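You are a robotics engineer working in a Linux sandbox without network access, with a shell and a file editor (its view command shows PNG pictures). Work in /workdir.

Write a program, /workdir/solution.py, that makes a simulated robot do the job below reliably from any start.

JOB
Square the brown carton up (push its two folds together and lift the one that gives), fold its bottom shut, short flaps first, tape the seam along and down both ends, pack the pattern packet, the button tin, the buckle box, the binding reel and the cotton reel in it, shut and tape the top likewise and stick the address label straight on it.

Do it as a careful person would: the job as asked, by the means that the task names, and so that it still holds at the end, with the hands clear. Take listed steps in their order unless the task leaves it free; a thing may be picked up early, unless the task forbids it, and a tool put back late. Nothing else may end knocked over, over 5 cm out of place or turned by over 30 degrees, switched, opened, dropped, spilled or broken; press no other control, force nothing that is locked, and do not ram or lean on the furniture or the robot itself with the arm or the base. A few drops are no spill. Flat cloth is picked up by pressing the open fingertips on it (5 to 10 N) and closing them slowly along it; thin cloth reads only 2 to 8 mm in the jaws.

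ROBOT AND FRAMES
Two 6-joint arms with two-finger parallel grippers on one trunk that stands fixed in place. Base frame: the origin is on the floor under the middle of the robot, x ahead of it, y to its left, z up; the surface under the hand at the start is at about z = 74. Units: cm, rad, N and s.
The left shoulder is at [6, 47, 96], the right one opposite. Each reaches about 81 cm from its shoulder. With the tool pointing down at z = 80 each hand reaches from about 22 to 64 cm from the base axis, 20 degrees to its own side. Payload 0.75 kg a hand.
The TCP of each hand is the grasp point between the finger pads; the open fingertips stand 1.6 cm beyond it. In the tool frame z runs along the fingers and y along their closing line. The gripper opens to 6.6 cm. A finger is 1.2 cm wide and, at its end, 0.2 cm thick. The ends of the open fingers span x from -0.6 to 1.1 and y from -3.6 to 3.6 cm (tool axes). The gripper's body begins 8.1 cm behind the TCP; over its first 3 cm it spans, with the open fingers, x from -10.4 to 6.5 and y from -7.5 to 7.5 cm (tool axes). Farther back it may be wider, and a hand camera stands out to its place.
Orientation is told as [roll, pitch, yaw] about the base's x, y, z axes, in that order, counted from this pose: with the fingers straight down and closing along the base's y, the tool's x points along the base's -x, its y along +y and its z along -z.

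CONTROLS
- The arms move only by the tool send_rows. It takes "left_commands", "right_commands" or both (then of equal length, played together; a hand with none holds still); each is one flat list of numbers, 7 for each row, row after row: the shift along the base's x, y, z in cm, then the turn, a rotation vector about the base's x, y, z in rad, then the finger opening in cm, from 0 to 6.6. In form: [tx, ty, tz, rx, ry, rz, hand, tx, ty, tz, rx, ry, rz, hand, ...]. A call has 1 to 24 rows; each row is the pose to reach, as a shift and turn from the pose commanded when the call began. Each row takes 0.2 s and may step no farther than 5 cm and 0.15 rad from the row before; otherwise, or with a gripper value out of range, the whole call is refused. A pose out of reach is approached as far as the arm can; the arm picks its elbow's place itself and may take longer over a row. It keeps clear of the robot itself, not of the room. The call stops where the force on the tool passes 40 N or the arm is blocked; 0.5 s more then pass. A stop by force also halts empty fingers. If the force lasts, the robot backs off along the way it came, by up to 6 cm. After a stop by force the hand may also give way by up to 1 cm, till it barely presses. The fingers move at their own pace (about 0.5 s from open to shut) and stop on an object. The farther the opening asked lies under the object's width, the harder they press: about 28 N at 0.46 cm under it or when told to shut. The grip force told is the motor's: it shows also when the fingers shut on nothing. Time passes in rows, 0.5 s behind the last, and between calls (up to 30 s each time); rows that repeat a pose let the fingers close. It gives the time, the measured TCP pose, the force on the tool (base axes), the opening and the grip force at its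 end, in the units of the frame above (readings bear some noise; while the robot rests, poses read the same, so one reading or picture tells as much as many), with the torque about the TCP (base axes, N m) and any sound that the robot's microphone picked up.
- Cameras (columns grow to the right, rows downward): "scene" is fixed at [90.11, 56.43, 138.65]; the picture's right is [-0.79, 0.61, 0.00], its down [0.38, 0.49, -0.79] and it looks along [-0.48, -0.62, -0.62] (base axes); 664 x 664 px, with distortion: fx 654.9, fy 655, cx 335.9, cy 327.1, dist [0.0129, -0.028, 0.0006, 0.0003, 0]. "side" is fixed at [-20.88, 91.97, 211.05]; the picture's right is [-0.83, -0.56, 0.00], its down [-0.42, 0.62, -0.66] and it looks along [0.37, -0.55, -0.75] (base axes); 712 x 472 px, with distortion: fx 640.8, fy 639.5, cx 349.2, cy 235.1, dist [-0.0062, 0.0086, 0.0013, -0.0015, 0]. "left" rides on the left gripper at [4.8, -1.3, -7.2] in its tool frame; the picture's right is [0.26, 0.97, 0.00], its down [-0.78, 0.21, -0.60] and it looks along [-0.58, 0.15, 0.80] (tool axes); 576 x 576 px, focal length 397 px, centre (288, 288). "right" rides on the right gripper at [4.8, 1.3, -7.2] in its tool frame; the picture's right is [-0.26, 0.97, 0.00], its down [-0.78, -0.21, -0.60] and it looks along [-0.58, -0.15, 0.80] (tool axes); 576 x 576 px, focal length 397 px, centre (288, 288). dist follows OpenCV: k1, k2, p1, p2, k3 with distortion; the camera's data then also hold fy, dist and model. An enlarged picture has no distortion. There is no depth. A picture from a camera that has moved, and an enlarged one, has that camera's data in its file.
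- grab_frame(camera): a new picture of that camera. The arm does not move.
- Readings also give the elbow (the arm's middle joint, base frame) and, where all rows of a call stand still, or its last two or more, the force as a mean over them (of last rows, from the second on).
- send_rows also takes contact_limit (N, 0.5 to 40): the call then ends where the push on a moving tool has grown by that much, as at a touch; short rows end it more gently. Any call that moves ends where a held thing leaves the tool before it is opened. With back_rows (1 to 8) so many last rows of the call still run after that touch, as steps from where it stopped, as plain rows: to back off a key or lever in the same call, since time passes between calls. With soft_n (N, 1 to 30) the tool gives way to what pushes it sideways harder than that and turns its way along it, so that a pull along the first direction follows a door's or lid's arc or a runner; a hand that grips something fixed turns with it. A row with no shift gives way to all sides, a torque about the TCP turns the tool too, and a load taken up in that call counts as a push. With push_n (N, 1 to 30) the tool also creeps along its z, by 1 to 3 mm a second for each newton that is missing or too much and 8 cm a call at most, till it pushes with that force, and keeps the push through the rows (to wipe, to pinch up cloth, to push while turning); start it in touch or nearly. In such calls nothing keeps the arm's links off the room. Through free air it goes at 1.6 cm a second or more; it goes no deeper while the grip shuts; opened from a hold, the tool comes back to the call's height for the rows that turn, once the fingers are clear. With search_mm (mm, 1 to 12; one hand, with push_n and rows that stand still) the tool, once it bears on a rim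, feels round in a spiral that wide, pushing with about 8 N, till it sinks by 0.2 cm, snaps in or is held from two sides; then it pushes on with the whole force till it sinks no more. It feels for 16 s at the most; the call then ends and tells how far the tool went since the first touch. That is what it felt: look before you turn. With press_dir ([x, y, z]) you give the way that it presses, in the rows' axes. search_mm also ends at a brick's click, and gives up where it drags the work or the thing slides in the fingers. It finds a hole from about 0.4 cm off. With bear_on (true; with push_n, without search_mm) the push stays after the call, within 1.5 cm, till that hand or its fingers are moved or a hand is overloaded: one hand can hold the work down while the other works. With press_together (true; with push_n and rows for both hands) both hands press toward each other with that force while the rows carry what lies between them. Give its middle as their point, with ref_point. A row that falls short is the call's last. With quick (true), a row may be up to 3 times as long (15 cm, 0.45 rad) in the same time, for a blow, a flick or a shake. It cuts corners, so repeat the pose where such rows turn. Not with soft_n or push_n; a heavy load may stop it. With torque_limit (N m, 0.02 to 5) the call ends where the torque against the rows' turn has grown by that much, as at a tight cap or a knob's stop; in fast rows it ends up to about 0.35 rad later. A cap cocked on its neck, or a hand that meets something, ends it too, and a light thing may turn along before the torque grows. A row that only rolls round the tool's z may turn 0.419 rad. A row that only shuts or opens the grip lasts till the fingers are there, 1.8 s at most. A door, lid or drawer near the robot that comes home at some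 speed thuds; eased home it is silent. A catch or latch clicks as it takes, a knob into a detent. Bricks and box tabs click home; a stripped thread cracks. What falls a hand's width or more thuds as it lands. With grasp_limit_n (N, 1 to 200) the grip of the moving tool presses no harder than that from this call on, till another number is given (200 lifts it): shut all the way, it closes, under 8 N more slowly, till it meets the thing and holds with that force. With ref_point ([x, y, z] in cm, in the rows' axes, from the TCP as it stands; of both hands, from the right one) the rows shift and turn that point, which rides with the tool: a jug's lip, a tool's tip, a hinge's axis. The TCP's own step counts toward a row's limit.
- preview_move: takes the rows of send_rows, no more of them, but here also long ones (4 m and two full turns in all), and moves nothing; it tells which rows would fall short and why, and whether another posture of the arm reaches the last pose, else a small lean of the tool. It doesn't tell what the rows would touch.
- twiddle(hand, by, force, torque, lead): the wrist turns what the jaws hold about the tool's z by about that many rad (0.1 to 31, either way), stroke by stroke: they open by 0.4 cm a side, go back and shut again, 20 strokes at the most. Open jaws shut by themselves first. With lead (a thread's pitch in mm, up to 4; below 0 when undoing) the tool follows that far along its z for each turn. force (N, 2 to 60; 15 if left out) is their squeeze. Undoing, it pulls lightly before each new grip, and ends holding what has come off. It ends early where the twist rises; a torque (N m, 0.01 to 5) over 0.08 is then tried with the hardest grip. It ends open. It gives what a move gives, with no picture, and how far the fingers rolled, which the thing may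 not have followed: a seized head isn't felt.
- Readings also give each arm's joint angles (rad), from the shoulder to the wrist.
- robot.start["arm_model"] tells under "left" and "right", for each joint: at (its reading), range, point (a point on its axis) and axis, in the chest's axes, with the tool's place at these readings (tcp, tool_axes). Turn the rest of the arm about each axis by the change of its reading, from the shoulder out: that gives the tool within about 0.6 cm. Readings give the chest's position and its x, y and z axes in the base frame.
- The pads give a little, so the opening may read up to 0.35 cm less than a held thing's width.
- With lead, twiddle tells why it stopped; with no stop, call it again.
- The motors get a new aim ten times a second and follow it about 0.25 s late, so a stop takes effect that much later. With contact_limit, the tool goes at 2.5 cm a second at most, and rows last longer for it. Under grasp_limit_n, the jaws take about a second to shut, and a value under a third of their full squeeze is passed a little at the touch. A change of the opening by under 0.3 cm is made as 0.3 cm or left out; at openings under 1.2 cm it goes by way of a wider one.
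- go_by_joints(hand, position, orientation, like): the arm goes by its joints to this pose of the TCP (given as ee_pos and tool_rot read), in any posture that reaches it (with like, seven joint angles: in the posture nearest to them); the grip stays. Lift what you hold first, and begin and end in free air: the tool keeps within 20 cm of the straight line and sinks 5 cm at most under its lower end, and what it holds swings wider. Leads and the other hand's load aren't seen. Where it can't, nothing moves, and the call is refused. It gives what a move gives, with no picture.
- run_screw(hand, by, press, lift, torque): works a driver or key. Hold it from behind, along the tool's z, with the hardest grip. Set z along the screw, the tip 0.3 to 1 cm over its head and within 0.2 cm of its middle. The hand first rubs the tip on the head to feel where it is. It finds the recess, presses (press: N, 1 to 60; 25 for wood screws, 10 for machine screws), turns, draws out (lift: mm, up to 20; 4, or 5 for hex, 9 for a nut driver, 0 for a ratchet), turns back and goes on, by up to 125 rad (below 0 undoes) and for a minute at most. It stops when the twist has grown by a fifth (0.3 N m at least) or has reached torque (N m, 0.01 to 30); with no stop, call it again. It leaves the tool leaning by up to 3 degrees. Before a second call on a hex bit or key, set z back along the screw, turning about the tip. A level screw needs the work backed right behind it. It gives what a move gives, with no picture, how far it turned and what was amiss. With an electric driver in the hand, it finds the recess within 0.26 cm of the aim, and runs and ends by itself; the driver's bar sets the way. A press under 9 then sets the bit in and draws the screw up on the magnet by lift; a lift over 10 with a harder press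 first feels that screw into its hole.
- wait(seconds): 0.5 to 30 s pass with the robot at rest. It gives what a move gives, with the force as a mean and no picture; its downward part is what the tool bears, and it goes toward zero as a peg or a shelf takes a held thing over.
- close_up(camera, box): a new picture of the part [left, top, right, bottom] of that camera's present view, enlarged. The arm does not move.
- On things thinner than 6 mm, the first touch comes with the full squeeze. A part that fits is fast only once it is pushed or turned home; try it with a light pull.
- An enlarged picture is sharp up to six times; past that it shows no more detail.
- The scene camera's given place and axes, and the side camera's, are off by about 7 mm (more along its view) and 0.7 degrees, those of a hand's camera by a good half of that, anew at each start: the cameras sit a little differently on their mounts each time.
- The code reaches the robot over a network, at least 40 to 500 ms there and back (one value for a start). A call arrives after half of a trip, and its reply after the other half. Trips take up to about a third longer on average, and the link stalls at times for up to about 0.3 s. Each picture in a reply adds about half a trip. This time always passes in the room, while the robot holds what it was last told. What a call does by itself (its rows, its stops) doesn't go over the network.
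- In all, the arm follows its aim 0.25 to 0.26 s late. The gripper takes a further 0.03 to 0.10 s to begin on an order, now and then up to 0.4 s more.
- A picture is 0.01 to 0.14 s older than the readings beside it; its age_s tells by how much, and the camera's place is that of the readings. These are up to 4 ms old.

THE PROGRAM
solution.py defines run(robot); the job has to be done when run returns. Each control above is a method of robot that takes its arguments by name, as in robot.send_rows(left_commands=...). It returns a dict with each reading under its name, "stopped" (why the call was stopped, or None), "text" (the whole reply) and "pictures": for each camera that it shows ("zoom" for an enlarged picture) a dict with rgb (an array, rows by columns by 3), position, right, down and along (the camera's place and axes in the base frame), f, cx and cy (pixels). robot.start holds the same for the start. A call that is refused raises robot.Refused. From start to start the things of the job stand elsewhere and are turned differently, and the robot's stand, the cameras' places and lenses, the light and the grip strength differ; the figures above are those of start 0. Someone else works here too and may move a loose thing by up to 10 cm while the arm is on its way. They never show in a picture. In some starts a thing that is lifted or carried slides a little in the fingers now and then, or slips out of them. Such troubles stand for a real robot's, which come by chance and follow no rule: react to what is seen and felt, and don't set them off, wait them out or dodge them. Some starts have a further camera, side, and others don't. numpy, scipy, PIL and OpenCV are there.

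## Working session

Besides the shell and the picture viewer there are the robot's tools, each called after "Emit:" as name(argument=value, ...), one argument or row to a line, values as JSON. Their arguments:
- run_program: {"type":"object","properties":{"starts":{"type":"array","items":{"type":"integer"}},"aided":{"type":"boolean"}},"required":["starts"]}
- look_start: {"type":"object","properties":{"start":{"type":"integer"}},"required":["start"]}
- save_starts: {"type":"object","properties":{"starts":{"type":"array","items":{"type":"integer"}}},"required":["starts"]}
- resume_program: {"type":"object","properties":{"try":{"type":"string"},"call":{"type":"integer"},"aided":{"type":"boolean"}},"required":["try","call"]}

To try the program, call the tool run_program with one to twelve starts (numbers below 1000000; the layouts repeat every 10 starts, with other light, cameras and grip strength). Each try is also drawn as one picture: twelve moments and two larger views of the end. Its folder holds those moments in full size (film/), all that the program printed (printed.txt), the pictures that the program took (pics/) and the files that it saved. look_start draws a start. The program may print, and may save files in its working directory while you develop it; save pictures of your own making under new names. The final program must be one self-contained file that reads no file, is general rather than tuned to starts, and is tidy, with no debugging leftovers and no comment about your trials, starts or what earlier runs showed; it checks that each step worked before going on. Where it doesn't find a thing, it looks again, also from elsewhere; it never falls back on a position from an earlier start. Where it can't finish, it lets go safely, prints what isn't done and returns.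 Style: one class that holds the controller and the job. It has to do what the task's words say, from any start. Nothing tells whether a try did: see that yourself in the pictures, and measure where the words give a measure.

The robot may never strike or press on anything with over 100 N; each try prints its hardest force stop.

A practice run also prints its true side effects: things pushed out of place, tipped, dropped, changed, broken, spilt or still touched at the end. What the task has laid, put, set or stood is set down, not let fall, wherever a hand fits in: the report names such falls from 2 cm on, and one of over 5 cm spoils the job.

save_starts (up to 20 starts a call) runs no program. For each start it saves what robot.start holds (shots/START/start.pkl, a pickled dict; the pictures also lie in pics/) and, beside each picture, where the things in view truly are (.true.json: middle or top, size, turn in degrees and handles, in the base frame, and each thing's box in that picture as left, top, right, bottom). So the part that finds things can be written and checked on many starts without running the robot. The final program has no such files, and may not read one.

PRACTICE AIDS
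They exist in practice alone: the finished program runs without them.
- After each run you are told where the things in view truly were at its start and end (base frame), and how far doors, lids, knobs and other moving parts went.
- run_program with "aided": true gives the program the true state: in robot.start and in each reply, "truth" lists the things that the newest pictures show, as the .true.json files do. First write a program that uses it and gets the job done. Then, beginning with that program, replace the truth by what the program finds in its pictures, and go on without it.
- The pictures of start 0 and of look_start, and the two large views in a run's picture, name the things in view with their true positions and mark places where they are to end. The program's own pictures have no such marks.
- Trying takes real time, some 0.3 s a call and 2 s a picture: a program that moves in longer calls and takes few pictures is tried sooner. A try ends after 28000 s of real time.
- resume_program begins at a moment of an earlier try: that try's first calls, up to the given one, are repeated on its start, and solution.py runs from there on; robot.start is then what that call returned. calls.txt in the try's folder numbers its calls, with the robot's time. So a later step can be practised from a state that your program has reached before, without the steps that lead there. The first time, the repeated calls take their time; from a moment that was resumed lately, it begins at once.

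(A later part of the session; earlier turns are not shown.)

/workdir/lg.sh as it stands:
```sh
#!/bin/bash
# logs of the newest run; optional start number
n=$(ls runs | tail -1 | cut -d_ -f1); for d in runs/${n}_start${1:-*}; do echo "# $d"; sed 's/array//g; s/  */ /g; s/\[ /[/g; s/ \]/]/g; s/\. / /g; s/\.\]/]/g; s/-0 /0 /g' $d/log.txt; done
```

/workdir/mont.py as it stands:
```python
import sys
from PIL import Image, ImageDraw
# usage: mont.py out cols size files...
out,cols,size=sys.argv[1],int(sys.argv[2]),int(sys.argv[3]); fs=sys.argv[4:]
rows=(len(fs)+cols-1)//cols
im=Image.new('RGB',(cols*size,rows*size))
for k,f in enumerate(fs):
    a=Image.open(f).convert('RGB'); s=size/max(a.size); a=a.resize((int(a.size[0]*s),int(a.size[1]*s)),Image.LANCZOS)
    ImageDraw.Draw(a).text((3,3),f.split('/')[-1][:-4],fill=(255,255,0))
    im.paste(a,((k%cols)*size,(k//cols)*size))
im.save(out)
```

Emit:
run_program(
  starts=[110,111,112,113,114,115,116,117,118,119],
  aided=true,
)

```text
start 110: the program ran to its end; ended at 903 s after 495 calls; force stops 0; side effects: none; picture: runs/065_start110/film.png
truly, at the start (base frame, cm): brown carton middle [40.7, -2.8, 74.2], turned -97.0 degrees; pattern packet middle [46.2, 17.1, 75.9], turned -180.0 degrees; brown carton inside top [36.2, -2.3, 81.8], turned -97.0 degrees; button tin middle [51.3, 26.0, 76.1], turned 176.0 degrees; buckle box middle [42.3, 26.6, 76.0], turned 168.0 degrees; binding reel middle [51.9, 34.6, 76.0], turned 176.0 degrees; cotton reel middle [42.9, 35.2, 77.4], turned 176.0 degrees; address label middle [48.9, -53.2, 82.4], turned -94.0 degrees; brown carton front bottom flap middle [31.8, -1.8, 74.2], turned to 0.0 degrees (shut 90.0, open 0.0); brown carton back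 bottom flap middle [30.1, -16.7, 75.1], turned to 0.0 degrees (shut 90.0, open 0.0); brown carton left bottom flap middle [32.6, 1.6, 74.8], turned to 0.0 degrees (shut 90.0, open 0.0); brown carton right bottom flap middle [30.1, -20.3, 74.4], turned to -0.0 degrees (shut 90.0, open 0.0); brown carton back wall middle [39.0, -17.7, 75.1], turned to 178.0 degrees (shut 90.0, open 0.0); brown carton left wall middle [41.1, 0.6, 74.8], turned to 2.0 degrees (shut 90.0, open 0.0); brown carton right wall middle [38.6, -21.2, 74.4], turned to 2.0 degrees (shut 90.0, open 0.0); goods board middle [46.9, 27.9, 74.4], turned 176.0 degrees
truly, at the end (base frame, cm): brown carton middle [40.1, 3.2, 79.2], turned -23.0 degrees; pattern packet middle [35.2, -3.1, 75.7], turned 158.0 degrees; brown carton inside top [37.1, -3.8, 74.8], turned -23.0 degrees; button tin middle [38.2, -5.2, 77.9], turned -146.0 degrees; buckle box middle [32.2, -2.5, 77.8], turned 158.0 degrees; binding reel middle [37.7, -5.1, 80.2], turned -161.0 degrees; cotton reel middle [44.0, -7.5, 77.2], turned -88.0 degrees; address label middle [36.3, -7.1, 84.5], turned -113.0 degrees; label feeder middle [51.7, -53.4, 78.6], turned -94.0 degrees; red tape gun middle [47.3, -40.4, 77.8], turned 3.0 degrees; packing tool board middle [47.1, -46.2, 74.4], turned -94.0 degrees; goods board middle [46.9, 27.9, 74.4], turned 176.0 degrees
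truly, parts that move: brown carton front bottom flap turns from 90 (shut) to 0 (open) degrees: 0 at the start, -4.7 to 90.3 on the way, 90 at the end; brown carton back bottom flap turns from 90 (shut) to 0 (open) degrees: 0 at the start, -5.6 to 90.3 on the way, 90 at the end; brown carton left bottom flap turns from 90 (shut) to 0 (open) degrees: 0 at the start, 0 to 127 on the way, 89.7 at the end; brown carton right bottom flap turns from 90 (shut) to 0 (open) degrees: -0 at the start, -0 to 129.4 on the way, 89.7 at the end; brown carton back wall turns from 90 (shut) to 0 (open) degrees: 178 at the start, 45 to 178 on the way, 90.4 at the end; brown carton left wall turns from 90 (shut) to 0 (open) degrees: 2 at the start, 2 to 135 on the way, 89.6 at the end; brown carton right wall turns from 90 (shut) to 0 (open) degrees: 2 at the start, 2 to 135 on the way, 89.6 at the end; brown carton left top flap turns from 90 (shut) to 0 (open) degrees: 0 at the start, -0.3 to 124.9 on the way, 89.9 at the end

start 111: the program ran to its end; ended at 848 s after 487 calls; force stops 0; side effects: none; picture: runs/065_start111/film.png
truly, at the start (base frame, cm): brown carton middle [44.7, -0.1, 74.2], turned -100.0 degrees; pattern packet middle [43.7, 30.0, 75.9], turned 135.0 degrees; brown carton inside top [40.3, 0.7, 81.8], turned -100.0 degrees; button tin middle [53.6, 32.7, 76.1], turned 131.0 degrees; buckle box middle [47.7, 39.5, 76.0], turned 123.0 degrees; binding reel middle [60.1, 38.3, 76.0], turned 131.0 degrees; cotton reel middle [54.2, 45.1, 77.4], turned 131.0 degrees; address label middle [51.3, -50.7, 82.4], turned -91.0 degrees; brown carton back bottom flap middle [33.3, -13.3, 75.1], turned to 0.0 degrees (shut 90.0, open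 0.0); brown carton front bottom flap middle [35.9, 1.4, 74.2], turned to 0.0 degrees (shut 90.0, open 0.0); brown carton left bottom flap middle [36.9, 4.8, 74.8], turned to 0.0 degrees (shut 90.0, open 0.0); brown carton back wall middle [42.1, -14.9, 75.1], turned to 178.0 degrees (shut 90.0, open 0.0); brown carton left wall middle [45.3, 3.4, 74.8], turned to 2.0 degrees (shut 90.0, open 0.0); brown carton back top flap middle [50.8, -16.4, 75.1], turned to 0.0 degrees (shut 90.0, open 0.0); brown carton front top flap middle [53.4, -1.6, 74.2], turned to 0.0 degrees (shut 90.0, open 0.0); brown carton left top flap middle [53.6, 1.9, 74.8], turned to 0.0 degrees (shut 90.0, open 0.0)
truly, at the end (base frame, cm): brown carton middle [42.9, 0.2, 79.2], turned -31.0 degrees; pattern packet middle [37.4, -5.5, 75.7], turned 148.0 degrees; brown carton inside top [38.9, -6.3, 74.8], turned -31.0 degrees; button tin middle [40.5, -7.4, 77.9], turned 146.0 degrees; buckle box middle [35.1, -4.5, 77.8], turned 148.0 degrees; binding reel middle [40.1, -7.3, 80.2], turned 145.0 degrees; cotton reel middle [46.3, -10.9, 77.2], turned 174.0 degrees; address label middle [37.2, -9.3, 84.5], turned -122.0 degrees; label feeder middle [53.9, -50.8, 78.6], turned -91.0 degrees; packing tool board middle [48.9, -43.9, 74.4], turned -91.0 degrees; red tape gun middle [48.9, -37.2, 77.8], turned 19.0 degrees; goods board middle [51.9, 37.1, 74.4], turned 131.0 degrees
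truly, parts that move: brown carton back bottom flap turns from 90 (shut) to 0 (open) degrees: 0 at the start, -6.1 to 90.3 on the way, 90 at the end; brown carton front bottom flap turns from 90 (shut) to 0 (open) degrees: 0 at the start, -2.1 to 90.3 on the way, 90 at the end; brown carton left bottom flap turns from 90 (shut) to 0 (open) degrees: 0 at the start, 0 to 127 on the way, 89.7 at the end; brown carton back wall turns from 90 (shut) to 0 (open) degrees: 178 at the start, 45 to 178 on the way, 91.2 at the end; brown carton left wall turns from 90 (shut) to 0 (open) degrees: 2 at the start, 2 to 135 on the way, 88.8 at the end; brown carton back top flap turns from 90 (shut) to 0 (open) degrees: 0 at the start, -43.5 to 90.4 on the way, 90.2 at the end; brown carton front top flap turns from 90 (shut) to 0 (open) degrees: 0 at the start, -39.9 to 90.3 on the way, 90.3 at the end; brown carton left top flap turns from 90 (shut) to 0 (open) degrees: 0 at the start, 0 to 126.8 on the way, 90 at the end

start 112: the program ran to its end; ended at 581 s after 352 calls; force stops 0; side effects: none; picture: runs/065_start112/film.png
truly, at the start (base frame, cm): brown carton middle [33.8, 10.2, 74.2], turned -79.0 degrees; pattern packet middle [55.6, 39.4, 75.9], turned -146.0 degrees; brown carton inside top [29.5, 9.4, 81.8], turned -79.0 degrees; button tin middle [54.9, 49.6, 76.1], turned -150.0 degrees; buckle box middle [47.1, 45.0, 76.0], turned -158.0 degrees; binding reel middle [50.5, 57.0, 76.0], turned -150.0 degrees; cotton reel middle [42.7, 52.4, 77.4], turned -150.0 degrees; address label middle [42.4, -40.0, 82.4], turned -95.0 degrees; brown carton front bottom flap middle [25.1, 8.5, 74.2], turned to 0.0 degrees (shut 90.0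, open 0.0); brown carton left bottom flap middle [24.8, 12.0, 74.8], turned to 0.0 degrees (shut 90.0, open 0.0); brown carton left wall middle [33.1, 13.7, 74.8], turned to 2.0 degrees (shut 90.0, open 0.0); brown carton back bottom flap middle [28.0, -6.2, 75.1], turned to 0.0 degrees (shut 90.0, open 0.0); brown carton back wall middle [36.7, -4.5, 75.1], turned to 178.0 degrees (shut 90.0, open 0.0); brown carton front top flap middle [42.5, 12.0, 74.2], turned to 0.0 degrees (shut 90.0, open 0.0); brown carton left top flap middle [41.5, 15.3, 74.8], turned to 0.0 degrees (shut 90.0, open 0.0); brown carton back top flap middle [45.4, -2.7, 75.1], turned to 0.0 degrees (shut 90.0, open 0.0)
truly, at the end (base frame, cm): brown carton middle [46.8, -1.0, 79.2], turned -92.0 degrees; pattern packet middle [39.2, 1.2, 75.7], turned -93.0 degrees; button tin middle [39.0, -2.4, 77.9], turned 148.0 degrees; buckle box middle [39.2, 3.8, 77.8], turned 87.0 degrees; binding reel middle [38.8, -1.9, 80.2], turned 132.0 degrees; cotton reel middle [42.7, 52.4, 77.4], turned -150.0 degrees; address label middle [42.4, -40.0, 82.4], turned -95.0 degrees; label feeder middle [44.9, -40.2, 78.6], turned -95.0 degrees; goods board middle [50.2, 48.7, 74.4], turned -150.0 degrees; packing tool board middle [40.5, -33.0, 74.4], turned -95.0 degrees; red tape gun middle [40.9, -27.1, 77.8], turned 5.0 degrees
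truly, parts that move: brown carton front bottom flap turns from 90 (shut) to 0 (open) degrees: 0 at the start, -2.4 to 90.3 on the way, 90.1 at the end; brown carton left bottom flap turns from 90 (shut) to 0 (open) degrees: 0 at the start, 0 to 126.9 on the way, 89.8 at the end; brown carton left wall turns from 90 (shut) to 0 (open) degrees: 2 at the start, 2 to 135 on the way, 87.4 at the end; brown carton back bottom flap turns from 90 (shut) to 0 (open) degrees: 0 at the start, -5.8 to 90.3 on the way, 90.1 at the end; brown carton back wall turns from 90 (shut) to 0 (open) degrees: 178 at the start, 45 to 178 on the way, 92.6 at the end; brown carton front top flap turns from 90 (shut) to 0 (open) degrees: 0 at the start, -39.1 to 6.6 on the way, -16.6 at the end; brown carton left top flap turns from 90 (shut) to 0 (open) degrees: 0 at the start, 0 to 0 on the way, 0 at the end; brown carton back top flap turns from 90 (shut) to 0 (open) degrees: 0 at the start, -42.4 to 1.5 on the way, -18.5 at the end

start 113: the program ran to its end; ended at 973 s after 524 calls; force stops 0; side effects: none; picture: runs/065_start113/film.png
truly, at the start (base frame, cm): brown carton middle [43.0, 3.5, 74.2], turned -90.0 degrees; pattern packet middle [67.8, 29.9, 75.9], turned -129.0 degrees; brown carton inside top [38.5, 3.5, 81.8], turned -90.0 degrees; button tin middle [64.1, 39.5, 76.1], turned -133.0 degrees; buckle box middle [58.0, 32.9, 76.0], turned -141.0 degrees; binding reel middle [57.8, 45.4, 76.0], turned -133.0 degrees; cotton reel middle [51.7, 38.8, 77.4], turned -133.0 degrees; address label middle [47.5, -45.8, 82.4], turned -90.0 degrees; brown carton back bottom flap middle [34.1, -11.5, 75.1], turned to 0.0 degrees (shut 90.0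, open 0.0); brown carton back wall middle [43.0, -11.5, 75.1], turned to 178.0 degrees (shut 90.0, open 0.0); brown carton front bottom flap middle [34.1, 3.5, 74.2], turned to 0.0 degrees (shut 90.0, open 0.0); brown carton left bottom flap middle [34.5, 7.0, 74.8], turned to 0.0 degrees (shut 90.0, open 0.0); brown carton left wall middle [43.0, 7.0, 74.8], turned to 2.0 degrees (shut 90.0, open 0.0); brown carton back top flap middle [51.9, -11.5, 75.1], turned to 0.0 degrees (shut 90.0, open 0.0); brown carton front top flap middle [51.9, 3.5, 74.2], turned to 0.0 degrees (shut 90.0, open 0.0); brown carton left top flap middle [51.5, 7.0, 74.8], turned to 0.0 degrees (shut 90.0, open 0.0)
truly, at the end (base frame, cm): brown carton middle [40.4, 2.2, 79.2], turned -35.0 degrees; pattern packet middle [34.3, -3.0, 75.7], turned 146.0 degrees; brown carton inside top [36.0, -4.1, 74.8], turned -35.0 degrees; button tin middle [37.3, -5.3, 77.9], turned -123.0 degrees; buckle box middle [31.6, -1.5, 77.8], turned -34.0 degrees; binding reel middle [36.9, -5.1, 80.2], turned -153.0 degrees; cotton reel middle [42.6, -9.2, 77.2], turned -94.0 degrees; address label middle [34.0, -6.6, 84.5], turned -124.0 degrees; label feeder middle [50.1, -45.8, 78.6], turned -90.0 degrees; packing tool board middle [45.0, -39.0, 74.4], turned -90.0 degrees; red tape gun middle [44.9, -33.3, 77.8], turned 11.0 degrees
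truly, parts that move: brown carton back bottom flap turns from 90 (shut) to 0 (open) degrees: 0 at the start, -5.7 to 90.3 on the way, 90 at the end; brown carton back wall turns from 90 (shut) to 0 (open) degrees: 178 at the start, 45 to 178 on the way, 91.1 at the end; brown carton front bottom flap turns from 90 (shut) to 0 (open) degrees: 0 at the start, -2.2 to 90.3 on the way, 90 at the end; brown carton left bottom flap turns from 90 (shut) to 0 (open) degrees: 0 at the start, 0 to 127 on the way, 89.7 at the end; brown carton left wall turns from 90 (shut) to 0 (open) degrees: 2 at the start, 2 to 135 on the way, 88.9 at the end; brown carton back top flap turns from 90 (shut) to 0 (open) degrees: 0 at the start, -43.3 to 90.4 on the way, 90.1 at the end; brown carton front top flap turns from 90 (shut) to 0 (open) degrees: 0 at the start, -40.2 to 90.3 on the way, 90.1 at the end; brown carton left top flap turns from 90 (shut) to 0 (open) degrees: 0 at the start, 0 to 128.5 on the way, 89.8 at the end

start 114: the program ran to its end; ended at 259 s after 171 calls; force stops 0; side effects: none; picture: runs/065_start114/film.png
truly, at the start (base frame, cm): brown carton middle [42.8, 3.5, 74.2], turned -68.0 degrees; pattern packet middle [40.3, 42.8, 75.9], turned 75.0 degrees; brown carton inside top [38.7, 1.8, 81.8], turned -68.0 degrees; button tin middle [47.5, 35.6, 76.1], turned 71.0 degrees; buckle box middle [50.5, 44.1, 76.0], turned 63.0 degrees; binding reel middle [55.7, 32.8, 76.0], turned 71.0 degrees; cotton reel middle [58.6, 41.3, 77.4], turned 71.0 degrees; address label middle [48.9, -46.9, 82.4], turned -93.0 degrees; brown carton left bottom flap middle [33.6, 3.6, 74.8], turned to 0.0 degrees (shut 90.0, open 0.0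); brown carton front bottom flap middle [34.6, 0.2, 74.2], turned to 0.0 degrees (shut 90.0, open 0.0); brown carton left wall middle [41.5, 6.8, 74.8], turned to 2.0 degrees (shut 90.0, open 0.0); brown carton back bottom flap middle [40.1, -13.7, 75.1], turned to 0.0 degrees (shut 90.0, open 0.0); brown carton back wall middle [48.4, -10.4, 75.1], turned to 178.0 degrees (shut 90.0, open 0.0); brown carton left top flap middle [49.4, 9.9, 74.8], turned to 0.0 degrees (shut 90.0, open 0.0); brown carton front top flap middle [51.1, 6.8, 74.2], turned to 0.0 degrees (shut 90.0, open 0.0); brown carton back top flap middle [56.6, -7.2, 75.1], turned to 0.0 degrees (shut 90.0, open 0.0)
truly, at the end (base frame, cm): brown carton middle [39.4, 14.2, 74.2], turned -74.0 degrees; pattern packet middle [40.3, 43.0, 75.9], turned 75.0 degrees; brown carton inside top [35.2, 12.9, 81.8], turned -74.0 degrees; button tin middle [47.5, 35.7, 76.1], turned 71.0 degrees; buckle box middle [50.5, 44.2, 76.0], turned 63.0 degrees; binding reel middle [55.7, 32.9, 76.0], turned 71.0 degrees; cotton reel middle [58.6, 41.4, 77.4], turned 71.0 degrees; address label middle [48.9, -46.9, 82.4], turned -93.0 degrees; label feeder middle [51.5, -47.0, 78.6], turned -93.0 degrees; packing tool board middle [46.7, -40.0, 74.4], turned -93.0 degrees; red tape gun middle [46.7, -33.8, 77.8], turned 7.0 degrees; goods board middle [50.5, 39.5, 74.4], turned 71.0 degrees
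truly, parts that move: brown carton left bottom flap turns from 90 (shut) to 0 (open) degrees: 0 at the start, 0 to 0 on the way, 0 at the end; brown carton front bottom flap turns from 90 (shut) to 0 (open) degrees: 0 at the start, 0 to 0.2 on the way, 0.2 at the end; brown carton left wall turns from 90 (shut) to 0 (open) degrees: 2 at the start, 2 to 7.3 on the way, 2 at the end; brown carton back bottom flap turns from 90 (shut) to 0 (open) degrees: 0 at the start, 0 to 0.1 on the way, 0.1 at the end; brown carton back wall turns from 90 (shut) to 0 (open) degrees: 178 at the start, 172.7 to 178 on the way, 178 at the end; brown carton left top flap turns from 90 (shut) to 0 (open) degrees: 0 at the start, 0 to 0.1 on the way, 0 at the end; brown carton front top flap turns from 90 (shut) to 0 (open) degrees: 0 at the start, 0 to 0.5 on the way, 0.1 at the end; brown carton back top flap turns from 90 (shut) to 0 (open) degrees: 0 at the start, 0 to 0.1 on the way, 0.1 at the end

start 115: the program ran to its end; ended at 822 s after 497 calls; force stops 0; side effects: none; picture: runs/065_start115/film.png
truly, at the start (base frame, cm): brown carton middle [37.2, 15.5, 74.2], turned -90.0 degrees; pattern packet middle [43.7, 44.4, 75.9], turned 98.0 degrees; brown carton inside top [32.7, 15.5, 81.8], turned -90.0 degrees; button tin middle [53.1, 40.5, 76.1], turned 94.0 degrees; buckle box middle [52.6, 49.5, 76.0], turned 86.0 degrees; binding reel middle [61.7, 41.0, 76.0], turned 94.0 degrees; cotton reel middle [61.2, 50.0, 77.4], turned 94.0 degrees; address label middle [51.3, -39.7, 82.4], turned -91.0 degrees; brown carton back wall middle [37.1, 0.5, 75.1], turned to 178.0 degrees (shut 90.0, open 0.0); brown carton right wall middle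 [37.1, -3.0, 74.4], turned to 2.0 degrees (shut 90.0, open 0.0); brown carton back bottom flap middle [28.2, 0.6, 75.1], turned to 0.0 degrees (shut 90.0, open 0.0); brown carton back top flap middle [46.0, 0.4, 75.1], turned to 0.0 degrees (shut 90.0, open 0.0); brown carton right top flap middle [45.6, -3.1, 74.4], turned to -0.0 degrees (shut 90.0, open 0.0); brown carton front bottom flap middle [28.3, 15.5, 74.2], turned to 0.0 degrees (shut 90.0, open 0.0); brown carton left wall middle [37.2, 19.0, 74.8], turned to 2.0 degrees (shut 90.0, open 0.0); brown carton front top flap middle [46.1, 15.4, 74.2], turned to 0.0 degrees (shut 90.0, open 0.0)
truly, at the end (base frame, cm): brown carton middle [43.9, 0.8, 79.2], turned -30.0 degrees; pattern packet middle [38.1, -4.9, 75.7], turned 150.0 degrees; brown carton inside top [40.0, -5.9, 74.8], turned -30.0 degrees; button tin middle [41.5, -6.9, 77.9], turned 123.0 degrees; buckle box middle [35.7, -3.7, 77.8], turned 150.0 degrees; binding reel middle [41.0, -6.6, 80.2], turned 109.0 degrees; cotton reel middle [47.0, -10.1, 77.2], turned 107.0 degrees; address label middle [38.7, -8.6, 84.5], turned -120.0 degrees; label feeder middle [53.9, -39.7, 78.6], turned -91.0 degrees; goods board middle [54.5, 45.1, 74.4], turned 94.0 degrees; packing tool board middle [48.8, -32.9, 74.4], turned -91.0 degrees; red tape gun middle [51.2, -29.9, 77.8], turned 4.0 degrees
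truly, parts that move: brown carton back wall turns from 90 (shut) to 0 (open) degrees: 178 at the start, 45 to 178 on the way, 91.1 at the end; brown carton right wall turns from 90 (shut) to 0 (open) degrees: 2 at the start, 2 to 135 on the way, 88.9 at the end; brown carton back bottom flap turns from 90 (shut) to 0 (open) degrees: 0 at the start, -5.5 to 90.3 on the way, 90 at the end; brown carton back top flap turns from 90 (shut) to 0 (open) degrees: 0 at the start, -42.8 to 90.4 on the way, 90.2 at the end; brown carton right top flap turns from 90 (shut) to 0 (open) degrees: -0 at the start, -0 to 128.1 on the way, 90 at the end; brown carton front bottom flap turns from 90 (shut) to 0 (open) degrees: 0 at the start, -0.8 to 90.4 on the way, 90 at the end; brown carton left wall turns from 90 (shut) to 0 (open) degrees: 2 at the start, 2 to 135 on the way, 88.9 at the end; brown carton front top flap turns from 90 (shut) to 0 (open) degrees: 0 at the start, -39.3 to 90.3 on the way, 90.3 at the end

start 116: the program ran to its end; ended at 431 s after 256 calls; force stops 0; side effects: tape gun is still touched; kit carton back bottom is still touched; picture: runs/065_start116/film.png
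truly, at the start (base frame, cm): brown carton middle [45.3, 10.4, 74.2], turned -87.0 degrees; pattern packet middle [59.3, 35.2, 75.9], turned -84.0 degrees; brown carton inside top [40.8, 10.2, 81.8], turned -87.0 degrees; button tin middle [50.0, 39.4, 76.1], turned -88.0 degrees; buckle box middle [50.3, 30.4, 76.0], turned -96.0 degrees; binding reel middle [41.4, 39.1, 76.0], turned -88.0 degrees; cotton reel middle [41.7, 30.1, 77.4], turned -88.0 degrees; address label middle [54.8, -41.4, 82.4], turned -86.0 degrees; brown carton back bottom flap middle [37.2, -5.1, 75.1], turned to 0.0 degrees (shut 90.0, open 0.0); brown carton back wall middle [46.1, -4.6, 75.1], turned to 178.0 degrees (shut 90.0, open 0.0); brown carton front bottom flap middle [36.4, 9.9, 74.2], turned to 0.0 degrees (shut 90.0, open 0.0); brown carton left bottom flap middle [36.6, 13.4, 74.8], turned to 0.0 degrees (shut 90.0, open 0.0); brown carton back top flap middle [55.0, -4.1, 75.1], turned to 0.0 degrees (shut 90.0, open 0.0); brown carton left wall middle [45.1, 13.9, 74.8], turned to 2.0 degrees (shut 90.0, open 0.0); goods board middle [48.5, 34.8, 74.4], turned -88.0 degrees; brown carton front top flap middle [54.1, 10.9, 74.2], turned to 0.0 degrees (shut 90.0, open 0.0)
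truly, at the end (base frame, cm): brown carton middle [34.0, -13.6, 86.6], turned -29.0 degrees; pattern packet middle [59.3, 38.2, 75.9], turned -85.0 degrees; brown carton inside top [37.8, -6.9, 91.0], turned -29.0 degrees; button tin middle [50.0, 42.5, 76.1], turned -89.0 degrees; buckle box middle [50.2, 33.6, 76.0], turned -97.0 degrees; binding reel middle [41.4, 42.4, 76.0], turned -89.0 degrees; cotton reel middle [41.5, 34.6, 77.4], turned -91.0 degrees; address label middle [54.8, -41.4, 82.4], turned -86.0 degrees; brown carton back bottom flap middle [40.3, -3.9, 91.6], turned to 90.3 degrees (shut 90.0, open 0.0); brown carton back wall middle [42.2, -0.5, 86.6], turned to 92.6 degrees (shut 90.0, open 0.0); brown carton left bottom flap middle [31.6, -3.6, 91.3], turned to 90.0 degrees (shut 90.0, open 0.0); red tape gun middle [17.1, 6.7, 100.0], turned -26.0 degrees; brown carton front bottom flap middle [35.5, -10.9, 93.9], turned to 53.2 degrees (shut 90.0, open 0.0); brown carton left wall middle [28.4, -1.5, 86.6], turned to 87.4 degrees (shut 90.0, open 0.0); brown carton right bottom flap middle [44.6, -10.5, 91.3], turned to 90.0 degrees (shut 90.0, open 0.0); brown carton back top flap middle [42.4, -0.2, 77.7], turned to -5.7 degrees (shut 90.0, open 0.0)
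truly, parts that move: brown carton back bottom flap turns from 90 (shut) to 0 (open) degrees: 0 at the start, -6.1 to 90.3 on the way, 90.3 at the end; brown carton back wall turns from 90 (shut) to 0 (open) degrees: 178 at the start, 45 to 178 on the way, 92.6 at the end; brown carton front bottom flap turns from 90 (shut) to 0 (open) degrees: 0 at the start, -3.4 to 90.3 on the way, 53.2 at the end; brown carton left bottom flap turns from 90 (shut) to 0 (open) degrees: 0 at the start, 0 to 127.4 on the way, 90 at the end; brown carton back top flap turns from 90 (shut) to 0 (open) degrees: 0 at the start, -5.7 to 0.8 on the way, -5.7 at the end; brown carton left wall turns from 90 (shut) to 0 (open) degrees: 2 at the start, 2 to 135 on the way, 87.4 at the end; brown carton front top flap turns from 90 (shut) to 0 (open) degrees: 0 at the start, 0 to 2 on the way, 1.9 at the end; brown carton left top flap turns from 90 (shut) to 0 (open) degrees: 0 at the start, 0 to 0.2 on the way, 0.1 at the end

start 117: the program ran to its end; ended at 559 s after 363 calls; force stops 0; side effects: none; picture: runs/065_start117/film.png
truly, at the start (base frame, cm): pattern packet middle [54.8, 49.2, 75.9], turned -7.0 degrees; brown carton inside top [34.6, 0.8, 81.8], turned -99.0 degrees; button tin middle [48.7, 41.0, 76.1], turned -11.0 degrees; buckle box middle [57.6, 39.4, 76.0], turned -19.0 degrees; binding reel middle [47.2, 32.6, 76.0], turned -11.0 degrees; cotton reel middle [56.0, 30.9, 77.4], turned -11.0 degrees; address label middle [46.8, -48.1, 82.4], turned -90.0 degrees; brown carton left wall middle [39.5, 3.6, 74.8], turned to 2.0 degrees (shut 90.0, open 0.0); brown carton left bottom flap middle [31.1, 4.9, 74.8], turned to 0.0 degrees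 (shut 90.0, open 0.0); brown carton front bottom flap middle [30.2, 1.5, 74.2], turned to 0.0 degrees (shut 90.0, open 0.0); brown carton back wall middle [36.7, -14.7, 75.1], turned to 178.0 degrees (shut 90.0, open 0.0); brown carton back bottom flap middle [27.9, -13.3, 75.1], turned to 0.0 degrees (shut 90.0, open 0.0); brown carton left top flap middle [47.9, 2.3, 74.8], turned to 0.0 degrees (shut 90.0, open 0.0); brown carton front top flap middle [47.7, -1.2, 74.2], turned to 0.0 degrees (shut 90.0, open 0.0); brown carton right wall middle [36.1, -18.2, 74.4], turned to 2.0 degrees (shut 90.0, open 0.0); goods board middle [52.9, 38.6, 74.4], turned -11.0 degrees
truly, at the end (base frame, cm): brown carton middle [46.8, -0.4, 79.2], turned -92.0 degrees; pattern packet middle [39.1, 1.6, 75.7], turned -92.0 degrees; brown carton inside top [39.1, -0.1, 74.8], turned -92.0 degrees; button tin middle [38.9, -2.1, 77.9], turned -57.0 degrees; buckle box middle [39.1, 4.3, 77.8], turned -93.0 degrees; binding reel middle [39.0, -1.4, 80.2], turned -58.0 degrees; cotton reel middle [56.0, 30.9, 77.4], turned -11.0 degrees; address label middle [46.8, -48.1, 82.4], turned -90.0 degrees; label feeder middle [49.4, -48.2, 78.6], turned -90.0 degrees; packing tool board middle [44.4, -41.3, 74.4], turned -90.0 degrees; red tape gun middle [44.7, -35.8, 77.8], turned 7.0 degrees; goods board middle [52.9, 38.6, 74.4], turned -11.0 degrees
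truly, parts that move: brown carton left wall turns from 90 (shut) to 0 (open) degrees: 2 at the start, 2 to 135 on the way, 87.4 at the end; brown carton left bottom flap turns from 90 (shut) to 0 (open) degrees: 0 at the start, 0 to 127 on the way, 89.8 at the end; brown carton front bottom flap turns from 90 (shut) to 0 (open) degrees: 0 at the start, -3.1 to 90.3 on the way, 90.1 at the end; brown carton back wall turns from 90 (shut) to 0 (open) degrees: 178 at the start, 45 to 178 on the way, 92.6 at the end; brown carton back bottom flap turns from 90 (shut) to 0 (open) degrees: 0 at the start, -6.1 to 90.3 on the way, 90.1 at the end; brown carton left top flap turns from 90 (shut) to 0 (open) degrees: 0 at the start, 0 to 0 on the way, 0 at the end; brown carton front top flap turns from 90 (shut) to 0 (open) degrees: 0 at the start, -43 to 2.5 on the way, -18.6 at the end; brown carton right wall turns from 90 (shut) to 0 (open) degrees: 2 at the start, 2 to 135 on the way, 87.4 at the end

start 118: the program ran to its end; ended at 589 s after 364 calls; force stops 0; side effects: none; picture: runs/065_start118/film.png
truly, at the start (base frame, cm): brown carton middle [38.6, 11.7, 74.2], turned -83.0 degrees; pattern packet middle [55.4, 38.2, 75.9], turned -105.0 degrees; brown carton inside top [34.1, 11.1, 81.8], turned -83.0 degrees; button tin middle [48.2, 45.4, 76.1], turned -109.0 degrees; buckle box middle [45.3, 36.9, 76.0], turned -117.0 degrees; binding reel middle [40.0, 48.2, 76.0], turned -109.0 degrees; cotton reel middle [37.1, 39.7, 77.4], turned -109.0 degrees; address label middle [47.0, -39.5, 82.4], turned -89.0 degrees; brown carton back bottom flap middle [31.6, -4.3, 75.1], turned to 0.0 degrees (shut 90.0, open 0.0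); brown carton front bottom flap middle [29.7, 10.6, 74.2], turned to 0.0 degrees (shut 90.0, open 0.0); brown carton left bottom flap middle [29.7, 14.1, 74.8], turned to 0.0 degrees (shut 90.0, open 0.0); brown carton right bottom flap middle [32.4, -7.7, 74.4], turned to -0.0 degrees (shut 90.0, open 0.0); brown carton back wall middle [40.4, -3.2, 75.1], turned to 178.0 degrees (shut 90.0, open 0.0); goods board middle [45.2, 41.7, 74.4], turned -109.0 degrees; brown carton left wall middle [38.1, 15.1, 74.8], turned to 2.0 degrees (shut 90.0, open 0.0); brown carton back top flap middle [49.2, -2.1, 75.1], turned to 0.0 degrees (shut 90.0, open 0.0)
truly, at the end (base frame, cm): brown carton middle [47.7, -0.7, 79.2], turned -92.0 degrees; pattern packet middle [40.1, 1.8, 75.7], turned -91.0 degrees; button tin middle [40.0, -2.4, 77.9], turned -171.0 degrees; buckle box middle [40.1, 4.0, 77.8], turned -92.0 degrees; binding reel middle [39.9, -1.9, 80.2], turned -156.0 degrees; cotton reel middle [37.1, 39.7, 77.4], turned -109.0 degrees; address label middle [47.0, -39.5, 82.4], turned -89.0 degrees; label feeder middle [49.6, -39.4, 78.6], turned -89.0 degrees; goods board middle [45.2, 41.7, 74.4], turned -109.0 degrees; packing tool board middle [44.4, -32.7, 74.4], turned -89.0 degrees; red tape gun middle [44.4, -26.5, 77.8], turned 11.0 degrees
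truly, parts that move: brown carton back bottom flap turns from 90 (shut) to 0 (open) degrees: 0 at the start, -6.1 to 90.3 on the way, 90.1 at the end; brown carton front bottom flap turns from 90 (shut) to 0 (open) degrees: 0 at the start, -1.6 to 90.3 on the way, 90.2 at the end; brown carton left bottom flap turns from 90 (shut) to 0 (open) degrees: 0 at the start, 0 to 127.1 on the way, 89.9 at the end; brown carton right bottom flap turns from 90 (shut) to 0 (open) degrees: -0 at the start, -0 to 127.4 on the way, 89.9 at the end; brown carton back wall turns from 90 (shut) to 0 (open) degrees: 178 at the start, 45 to 178 on the way, 92.6 at the end; brown carton left wall turns from 90 (shut) to 0 (open) degrees: 2 at the start, 2 to 135 on the way, 87.4 at the end; brown carton back top flap turns from 90 (shut) to 0 (open) degrees: 0 at the start, -46.6 to 2.1 on the way, -20.5 at the end; brown carton left top flap turns from 90 (shut) to 0 (open) degrees: 0 at the start, 0 to 0 on the way, 0 at the end

start 119: the program ran to its end; ended at 798 s after 538 calls; force stops 1, the hardest at 45 N; side effects: none; picture: runs/065_start119/film.png
truly, at the start (base frame, cm): brown carton middle [39.8, -5.5, 74.2], turned -107.0 degrees; pattern packet middle [45.8, 26.0, 75.9], turned 138.0 degrees; brown carton inside top [35.5, -4.3, 81.8], turned -107.0 degrees; button tin middle [55.5, 29.1, 76.1], turned 134.0 degrees; buckle box middle [49.3, 35.6, 76.0], turned 126.0 degrees; binding reel middle [61.7, 35.1, 76.0], turned 134.0 degrees; cotton reel middle [55.5, 41.6, 77.4], turned 134.0 degrees; address label middle [46.0, -55.2, 82.4], turned -91.0 degrees; brown carton back bottom flap middle [27.0, -17.3, 75.1], turned to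 0.0 degrees (shut 90.0, open 0.0); brown carton front bottom flap middle [31.3, -3.0, 74.2], turned to 0.0 degrees (shut 90.0, open 0.0); brown carton left bottom flap middle [32.7, 0.3, 74.8], turned to 0.0 degrees (shut 90.0, open 0.0); brown carton back wall middle [35.5, -19.9, 75.1], turned to 178.0 degrees (shut 90.0, open 0.0); brown carton right bottom flap middle [26.3, -20.8, 74.4], turned to -0.0 degrees (shut 90.0, open 0.0); brown carton left wall middle [40.8, -2.2, 74.8], turned to 2.0 degrees (shut 90.0, open 0.0); goods board middle [53.6, 33.5, 74.4], turned 134.0 degrees; brown carton back top flap middle [44.0, -22.4, 75.1], turned to 0.0 degrees (shut 90.0, open 0.0)
truly, at the end (base frame, cm): brown carton middle [43.6, 1.3, 79.2], turned -28.0 degrees; pattern packet middle [38.1, -4.4, 75.7], turned 152.0 degrees; brown carton inside top [40.0, -5.5, 74.8], turned -28.0 degrees; button tin middle [41.2, -6.2, 77.9], turned 165.0 degrees; buckle box middle [35.6, -3.2, 77.8], turned 152.0 degrees; binding reel middle [40.7, -6.0, 80.2], turned 151.0 degrees; cotton reel middle [47.0, -9.4, 77.2], turned 179.0 degrees; address label middle [46.0, -55.2, 82.4], turned -91.0 degrees; red tape gun middle [44.0, -41.5, 77.8], turned 14.0 degrees; label feeder middle [48.6, -55.3, 78.6], turned -91.0 degrees; packing tool board middle [43.6, -48.4, 74.4], turned -91.0 degrees; brown carton back top flap middle [38.3, -9.0, 84.3], turned to 90.2 degrees (shut 90.0, open 0.0); goods board middle [53.6, 33.5, 74.4], turned 134.0 degrees; brown carton back wall middle [36.5, -12.4, 79.2], turned to 90.9 degrees (shut 90.0, open 0.0); brown carton right top flap middle [46.5, -9.1, 83.9], turned to 90.0 degrees (shut 90.0, open 0.0)
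truly, parts that move: brown carton back bottom flap turns from 90 (shut) to 0 (open) degrees: 0 at the start, -6.5 to 90.3 on the way, 90 at the end; brown carton front bottom flap turns from 90 (shut) to 0 (open) degrees: 0 at the start, -1 to 90.3 on the way, 90 at the end; brown carton left bottom flap turns from 90 (shut) to 0 (open) degrees: 0 at the start, 0 to 126.7 on the way, 89.7 at the end; brown carton back wall turns from 90 (shut) to 0 (open) degrees: 178 at the start, 45 to 178 on the way, 90.9 at the end; brown carton right bottom flap turns from 90 (shut) to 0 (open) degrees: -0 at the start, -0 to 127.5 on the way, 89.7 at the end; brown carton left wall turns from 90 (shut) to 0 (open) degrees: 2 at the start, 2 to 135 on the way, 89.1 at the end; brown carton back top flap turns from 90 (shut) to 0 (open) degrees: 0 at the start, -42.5 to 90.4 on the way, 90.2 at the end; brown carton left top flap turns from 90 (shut) to 0 (open) degrees: 0 at the start, 0 to 128.4 on the way, 90 at the end
```

```bash
cd /workdir && ./lg.sh | grep -E "^# |TROUBLE|!!|MOVED|== .*end|#[0-9]+ tape" | grep -v "heard:snap" | cut -c1-210
```

```text
# runs/065_start110
 MOVED #83 pattern packet [46.2 17.1 75.9] [46.2 18.5 75.9] near28
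 MOVED #85 pattern packet [46.2 18.5 75.9] [46.4 19.5 75.9] near28
== #141 tape the bottom t255 real606
#210 tape [([2, 2, 2]), ([9, 9, 10, 10, 9, 10, 10, 10, 9, 8, 8, 8, 9, 9, 8, 8, 8]), ([6, 6, 6])]
 MOVED #250 button tin [51.3 26 76.1] [54.1 27.2 76.1] near10
 MOVED #360 brown carton [46.6 -0.2 79.2] [43.2 1.7 79.2] near20
 MOVED #360 pattern packet [38.9 1.6 75.7] [37.6 -3.9 75.7] near17
 MOVED #360 button tin [38.3 -1.9 77.9] [40.3 -6.3 77.9] near14
 MOVED #360 buckle box [38.5 4.6 77.8] [34.9 -2.6 77.8] near16
 MOVED #360 binding reel [38.3 -1.4 80.2] [39.9 -6 80.2] near12
 MOVED #360 cotton reel [38.1 -7.9 77.2] [45.3 -9.6 77.2] near16
 MOVED #368 cotton reel [45.3 -9.6 77.2] [46.6 -8.6 77.7] near8
 MOVED #374 button tin [40.9 -6.2 77.9] [42 -5.4 77.9] near15
 MOVED #374 binding reel [40.5 -6 80.2] [41.6 -5.3 80.2] near14
 MOVED #374 cotton reel [46.5 -8.7 77.3] [48 -7.1 77.2] near18
== #387 tape the top t702 real1708
#456 tape [([3, 2, 2]), ([10, 9, 10, 10, 10, 10, 10, 9, 10, 9, 9, 9, 9, 9, 9, 9, 9]), ([6, 4, 4])]
 MOVED #469 address label [49.5 -53.2 83.1] [49.1 -53.2 84.9] near7
 MOVED #470 address label [49.1 -53.2 84.9] [48.7 -53.2 92.5] near7
 MOVED #477 address label [48.6 -53.2 92.5] [39.9 -7.6 90.5] near6
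 MOVED #479 address label [40.1 -7.6 90.7] [40.8 -7.7 85.2] near6
 MOVED #481 pattern packet [39.1 -3.9 75.7] [35.1 -3.1 75.7] near13
 MOVED #481 button tin [42.4 -5.7 77.9] [38.1 -5.2 77.9] near12
 MOVED #481 buckle box [36.2 -3.6 77.8] [32.2 -2.5 77.8] near10
 MOVED #481 binding reel [41.9 -5.6 80.2] [37.7 -5.1 80.2] near10
 MOVED #481 cotton reel [48.4 -7.2 77.2] [44 -7.4 77.2] near16
 MOVED #481 address label [40.8 -7.7 85.2] [36.5 -7.1 85.3] near6
== #495 end t902 real2197
# runs/065_start111
== #141 tape the bottom t243 real558
#209 tape [([2, 2, 2]), ([9, 8, 9, 8, 8, 9, 8, 8, 8, 8, 8, 9, 9, 9, 9, 8, 8]), ([1, 1, 1])]
 MOVED #352 brown carton [47.2 -0.9 79.2] [43.8 0.7 79.2] near20
 MOVED #352 pattern packet [39.5 1 75.7] [38 -4.6 75.8] near17
 MOVED #352 button tin [39.4 -2.6 77.9] [41 -6.8 78] near14
 MOVED #352 buckle box [39.4 3.5 77.8] [35.8 -3.4 77.9] near16
 MOVED #352 binding reel [39.3 -2.2 80.2] [40.6 -6.6 80.3] near13
 MOVED #352 cotton reel [39.1 -9.4 77.2] [46.4 -10.8 77.3] near16
 MOVED #366 cotton reel [46.5 -10.7 77.4] [47.2 -10 77.2] near18
== #379 tape the top t656 real1593
#448 tape [([2, 2, 2]), ([9, 9, 9, 9, 9, 9, 9, 9, 8, 8, 8, 8, 9, 9, 9, 9, 8]), ([11, 11, 11])]
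 MOVED #473 cotton reel [47.2 -10.9 77.2] [46.2 -10.7 77.2] near20
 MOVED #473 address label [38.2 -9.6 85.3] [37.1 -9.1 84.5] near9
== #487 end t846 real2087
# runs/065_start112
 MOVED #65 brown carton [35.1 8.7 75.7] [35.3 8.5 74.2] near20
 MOVED #72 brown carton [35.3 8.5 74.2] [32.3 8.1 76.4] near19
== #146 tape the bottom t233 real567
#214 tape [([2, 2, 1]), ([10, 10, 10, 9, 10, 9, 8, 9, 9, 9, 9, 9, 9, 9, 9, 9, 9]), ([6, 5, 4])]
TROUBLE pack the goods Trouble('the cotton reel cannot be made out from close by') ['pack:1416', 'put_in:1380', 'close_in:757']
# runs/065_start113
 MOVED #74 brown carton [44.8 9.5 74.2] [42 9.8 76.4] near19
== #148 tape the bottom t272 real678
 MOVED #192 brown carton [34.7 -13.4 86.6] [35.2 -12.4 86.6] near19
#217 tape [([3, 3, 3]), ([9, 9, 9, 9, 9, 9, 9, 9, 8, 9, 9, 9, 9, 9, 9, 9, 9]), ([11, 10, 10])]
 !! #295 put_in:1382 left hand out of reach, approached as far as the arm can:row 17 (row 17: joint 6 at its end (1 is at the sh
 !! #296 put_in:1384 left hand out of reach, approached as far as the arm can:row 1 (row 1: joint 6 at its end (1 is at the shou
 !! #299 put_in:1391 left hand out of reach, approached as far as the arm can:row 3 (row 3: joint 6 at its end (1 is at the shou
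 MOVED #378 brown carton [46.9 0.1 79.2] [43.2 1.7 79.2] near19
 MOVED #378 pattern packet [39.3 2.1 75.7] [37.4 -3.7 75.8] near17
 MOVED #378 button tin [39.1 -1.6 77.9] [40.5 -5.9 78] near14
 MOVED #378 buckle box [39.1 5.2 77.8] [34.7 -2.2 78] near16
 MOVED #378 binding reel [39 -1.2 80.2] [40 -5.7 80.3] near12
 MOVED #378 cotton reel [38.7 -8.2 77.2] [45.7 -9.7 77.4] near16
 MOVED #392 cotton reel [45.8 -9.6 77.3] [46.7 -8.7 77.2] near18
== #405 tape the top t742 real1899
#475 tape [([3, 3, 2]), ([9, 9, 9, 9, 9, 9, 9, 9, 9, 9, 9, 9, 9, 9, 9, 9, 9]), ([0, 0, 0])]
 MOVED #498 address label [47.7 -45.8 83.2] [47.3 -45.5 84.9] near6
 MOVED #499 address label [47.3 -45.5 84.9] [46.8 -45.6 92.8] near6
 MOVED #510 pattern packet [38 -4.5 75.7] [34.2 -2.8 75.7] near12
 MOVED #510 button tin [41.3 -6.3 77.9] [37.2 -5.1 77.9] near11
 MOVED #510 buckle box [35.2 -3.3 77.8] [31.5 -1.3 77.8] near10
 MOVED #510 binding reel [40.8 -6.3 80.2] [36.8 -4.9 80.2] near9
 MOVED #510 cotton reel [47 -9.6 77.2] [42.5 -9 77.2] near16
 MOVED #511 address label [34.1 -6.6 85.5] [33.9 -6.4 84.5] near12
== #524 end t972 real2484
# runs/065_start114
 !! #58 square_up:900 stopped in row 8 (right hand): the arm was blocked (hand on something outside); the comman
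 !! #63 square_up:900 stopped in row 9 (right hand): the arm was blocked (hand on something outside); the comman
 !! #68 square_up:900 stopped in row 8 (right hand): the arm was blocked (hand on something outside); the comman
 !! #88 square_up:900 stopped in row 8 (right hand): the arm was blocked (hand on something outside); the comman
 !! #93 square_up:900 stopped in row 8 (right hand): the arm was blocked (hand on something outside); the comman
 !! #98 square_up:900 stopped in row 8 (right hand): the arm was blocked (hand on something outside); the comman
 !! #118 square_up:900 stopped in row 8 (right hand): the arm was blocked (hand on something outside); the comman
 !! #123 square_up:900 stopped in row 8 (right hand): the arm was blocked (hand on something outside); the comman
 !! #154 square_up:900 stopped in row 8 (right hand): the arm was blocked (hand on something outside); the comman
TROUBLE square the carton up Trouble('the carton does not stay open') ['square:929']
# runs/065_start115
== #141 tape the bottom t237 real566
 MOVED #185 brown carton [34.7 -13.9 86.6] [35 -12.9 86.6] near19
#210 tape [([2, 3, 3]), ([9, 9, 9, 9, 9, 8, 8, 9, 8, 8, 9, 8, 9, 9, 9, 9, 9]), ([0, 0, 0])]
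 MOVED #357 brown carton [47.1 -0.4 79.2] [43.3 1.2 79.2] near19
 MOVED #357 pattern packet [39.3 1.7 75.7] [37.3 -4.1 75.7] near16
 MOVED #357 button tin [39.1 -2.1 77.9] [40.5 -6.4 77.9] near14
 MOVED #357 buckle box [39.2 4.4 77.8] [35 -2.7 77.8] near15
 MOVED #357 binding reel [39.2 -1.6 80.2] [40.1 -6 80.2] near12
 MOVED #357 cotton reel [38.9 -8.5 77.2] [45.8 -10 77.2] near16
 MOVED #371 cotton reel [45.7 -10 77.3] [46.6 -9.3 77.2] near17
== #384 tape the top t640 real1614
#457 tape [([3, 3, 3]), ([8, 8, 9, 8, 9, 9, 8, 8, 8, 8, 8, 8, 9, 9, 9, 9, 9]), ([0, 0, 1])]
 MOVED #471 address label [51.4 -39.7 83.2] [51.3 -39.7 84.8] near6
 MOVED #472 address label [51.3 -39.7 84.8] [50.6 -39.9 92.4] near6
 MOVED #479 address label [50.5 -39.9 92.4] [38 -8.4 90.8] near7
 MOVED #481 address label [38.1 -8.4 91] [38.8 -8.6 85.3] near6
== #497 end t821 real2097
# runs/065_start116
 MOVED #88 pattern packet [59.4 35.5 75.9] [59.3 38.2 75.9] near21
 MOVED #88 button tin [50 39.6 76.1] [50 42.5 76.1] near21
 MOVED #88 buckle box [50.3 30.7 76] [50.1 33.6 76] near13
 MOVED #88 binding reel [41.4 39.4 76] [41.4 42.4 76] near21
 MOVED #88 cotton reel [41.7 31.3 77.4] [41.6 34.3 77.4] near13
 MOVED #93 goods board [48.6 35.2 74.4] [48.5 38.1 74.4] near18
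== #219 tape the bottom t364 real879
TROUBLE tape the bottom Trouble('the tape gun does not follow the carton') ['tape:1274', 'roll_tape:1237', 'roll:1215']
# runs/065_start117
 MOVED #72 brown carton [41.3 7.8 74.2] [38.6 8.6 76.3] near20
== #147 tape the bottom t232 real557
#215 tape [([3, 2, 2]), ([9, 9, 9, 10, 10, 9, 10, 10, 9, 9, 9, 10, 9, 9, 9, 9, 9]), ([10, 10, 9])]
 !! #235 turn_over:1317 left hand out of reach, approached as far as the arm can:row 12 (row 12: the arm would meet the robot's bod
TROUBLE pack the goods Trouble('the cotton reel cannot be made out from close by') ['pack:1416', 'put_in:1380', 'close_in:757']
# runs/065_start118
 MOVED #67 brown carton [40.1 8.7 75.5] [40.2 8.5 74.2] near20
 MOVED #74 brown carton [40.2 8.5 74.2] [37.4 8.4 76.5] near19
== #148 tape the bottom t234 real612
#218 tape [([2, 2, 2]), ([9, 8, 9, 9, 8, 9, 8, 8, 8, 8, 8, 8, 8, 8, 8, 9, 8]), ([12, 11, 11])]
TROUBLE pack the goods Trouble('the cotton reel cannot be made out from close by') ['pack:1416', 'put_in:1380', 'close_in:757']
# runs/065_start119
 !! #49 square_up:892 stopped in row 4 (right hand): the force on the tool passed its limit at 45 N (the reading
 MOVED #68 brown carton [41.4 -1.3 74.2] [39 -0.3 76.3] near20
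== #142 tape the bottom t218 real580
#217 tape [([2, 2, 2]), ([9, 9, 9, 9, 9, 9, 9, 9, 9, 10, 9, 9, 9, 8, 8, 8, 9]), ([0, 1, 0])]
 MOVED #367 brown carton [47.2 -0.5 79.2] [43.4 1.1 79.2] near19
 MOVED #367 pattern packet [39.5 1.6 75.7] [37.5 -4.3 75.8] near16
 MOVED #367 button tin [39.4 -2 77.9] [40.5 -6.3 78] near14
 MOVED #367 buckle box [39.6 4.4 77.8] [35.2 -2.7 77.9] near15
 MOVED #367 binding reel [39.4 -1.4 80.2] [40 -6 80.3] near12
 MOVED #367 cotton reel [39.1 -8.6 77.2] [45.9 -10.1 77.3] near16
 MOVED #381 cotton reel [46 -9.9 77.4] [47.1 -8.9 77.2] near17
== #394 tape the top t596 real1659
#462 tape [([3, 2, 3]), ([9, 9, 9, 9, 9, 9, 9, 9, 10, 9, 9, 9, 9, 8, 8, 8, 9]), ([11, 10, 10])]
TROUBLE stick the label on Trouble('the address label cannot be made out from close by') ['label:1463', 'take_label:1450', 'close_in:757']
```

```bash
cd /workdir && python3 mont.py v/m.png 4 400 $(for s in 110 111 113 115; do ls runs/065_start$s/pics/*.png | tail -2; done)
```

```text
(no output)
```

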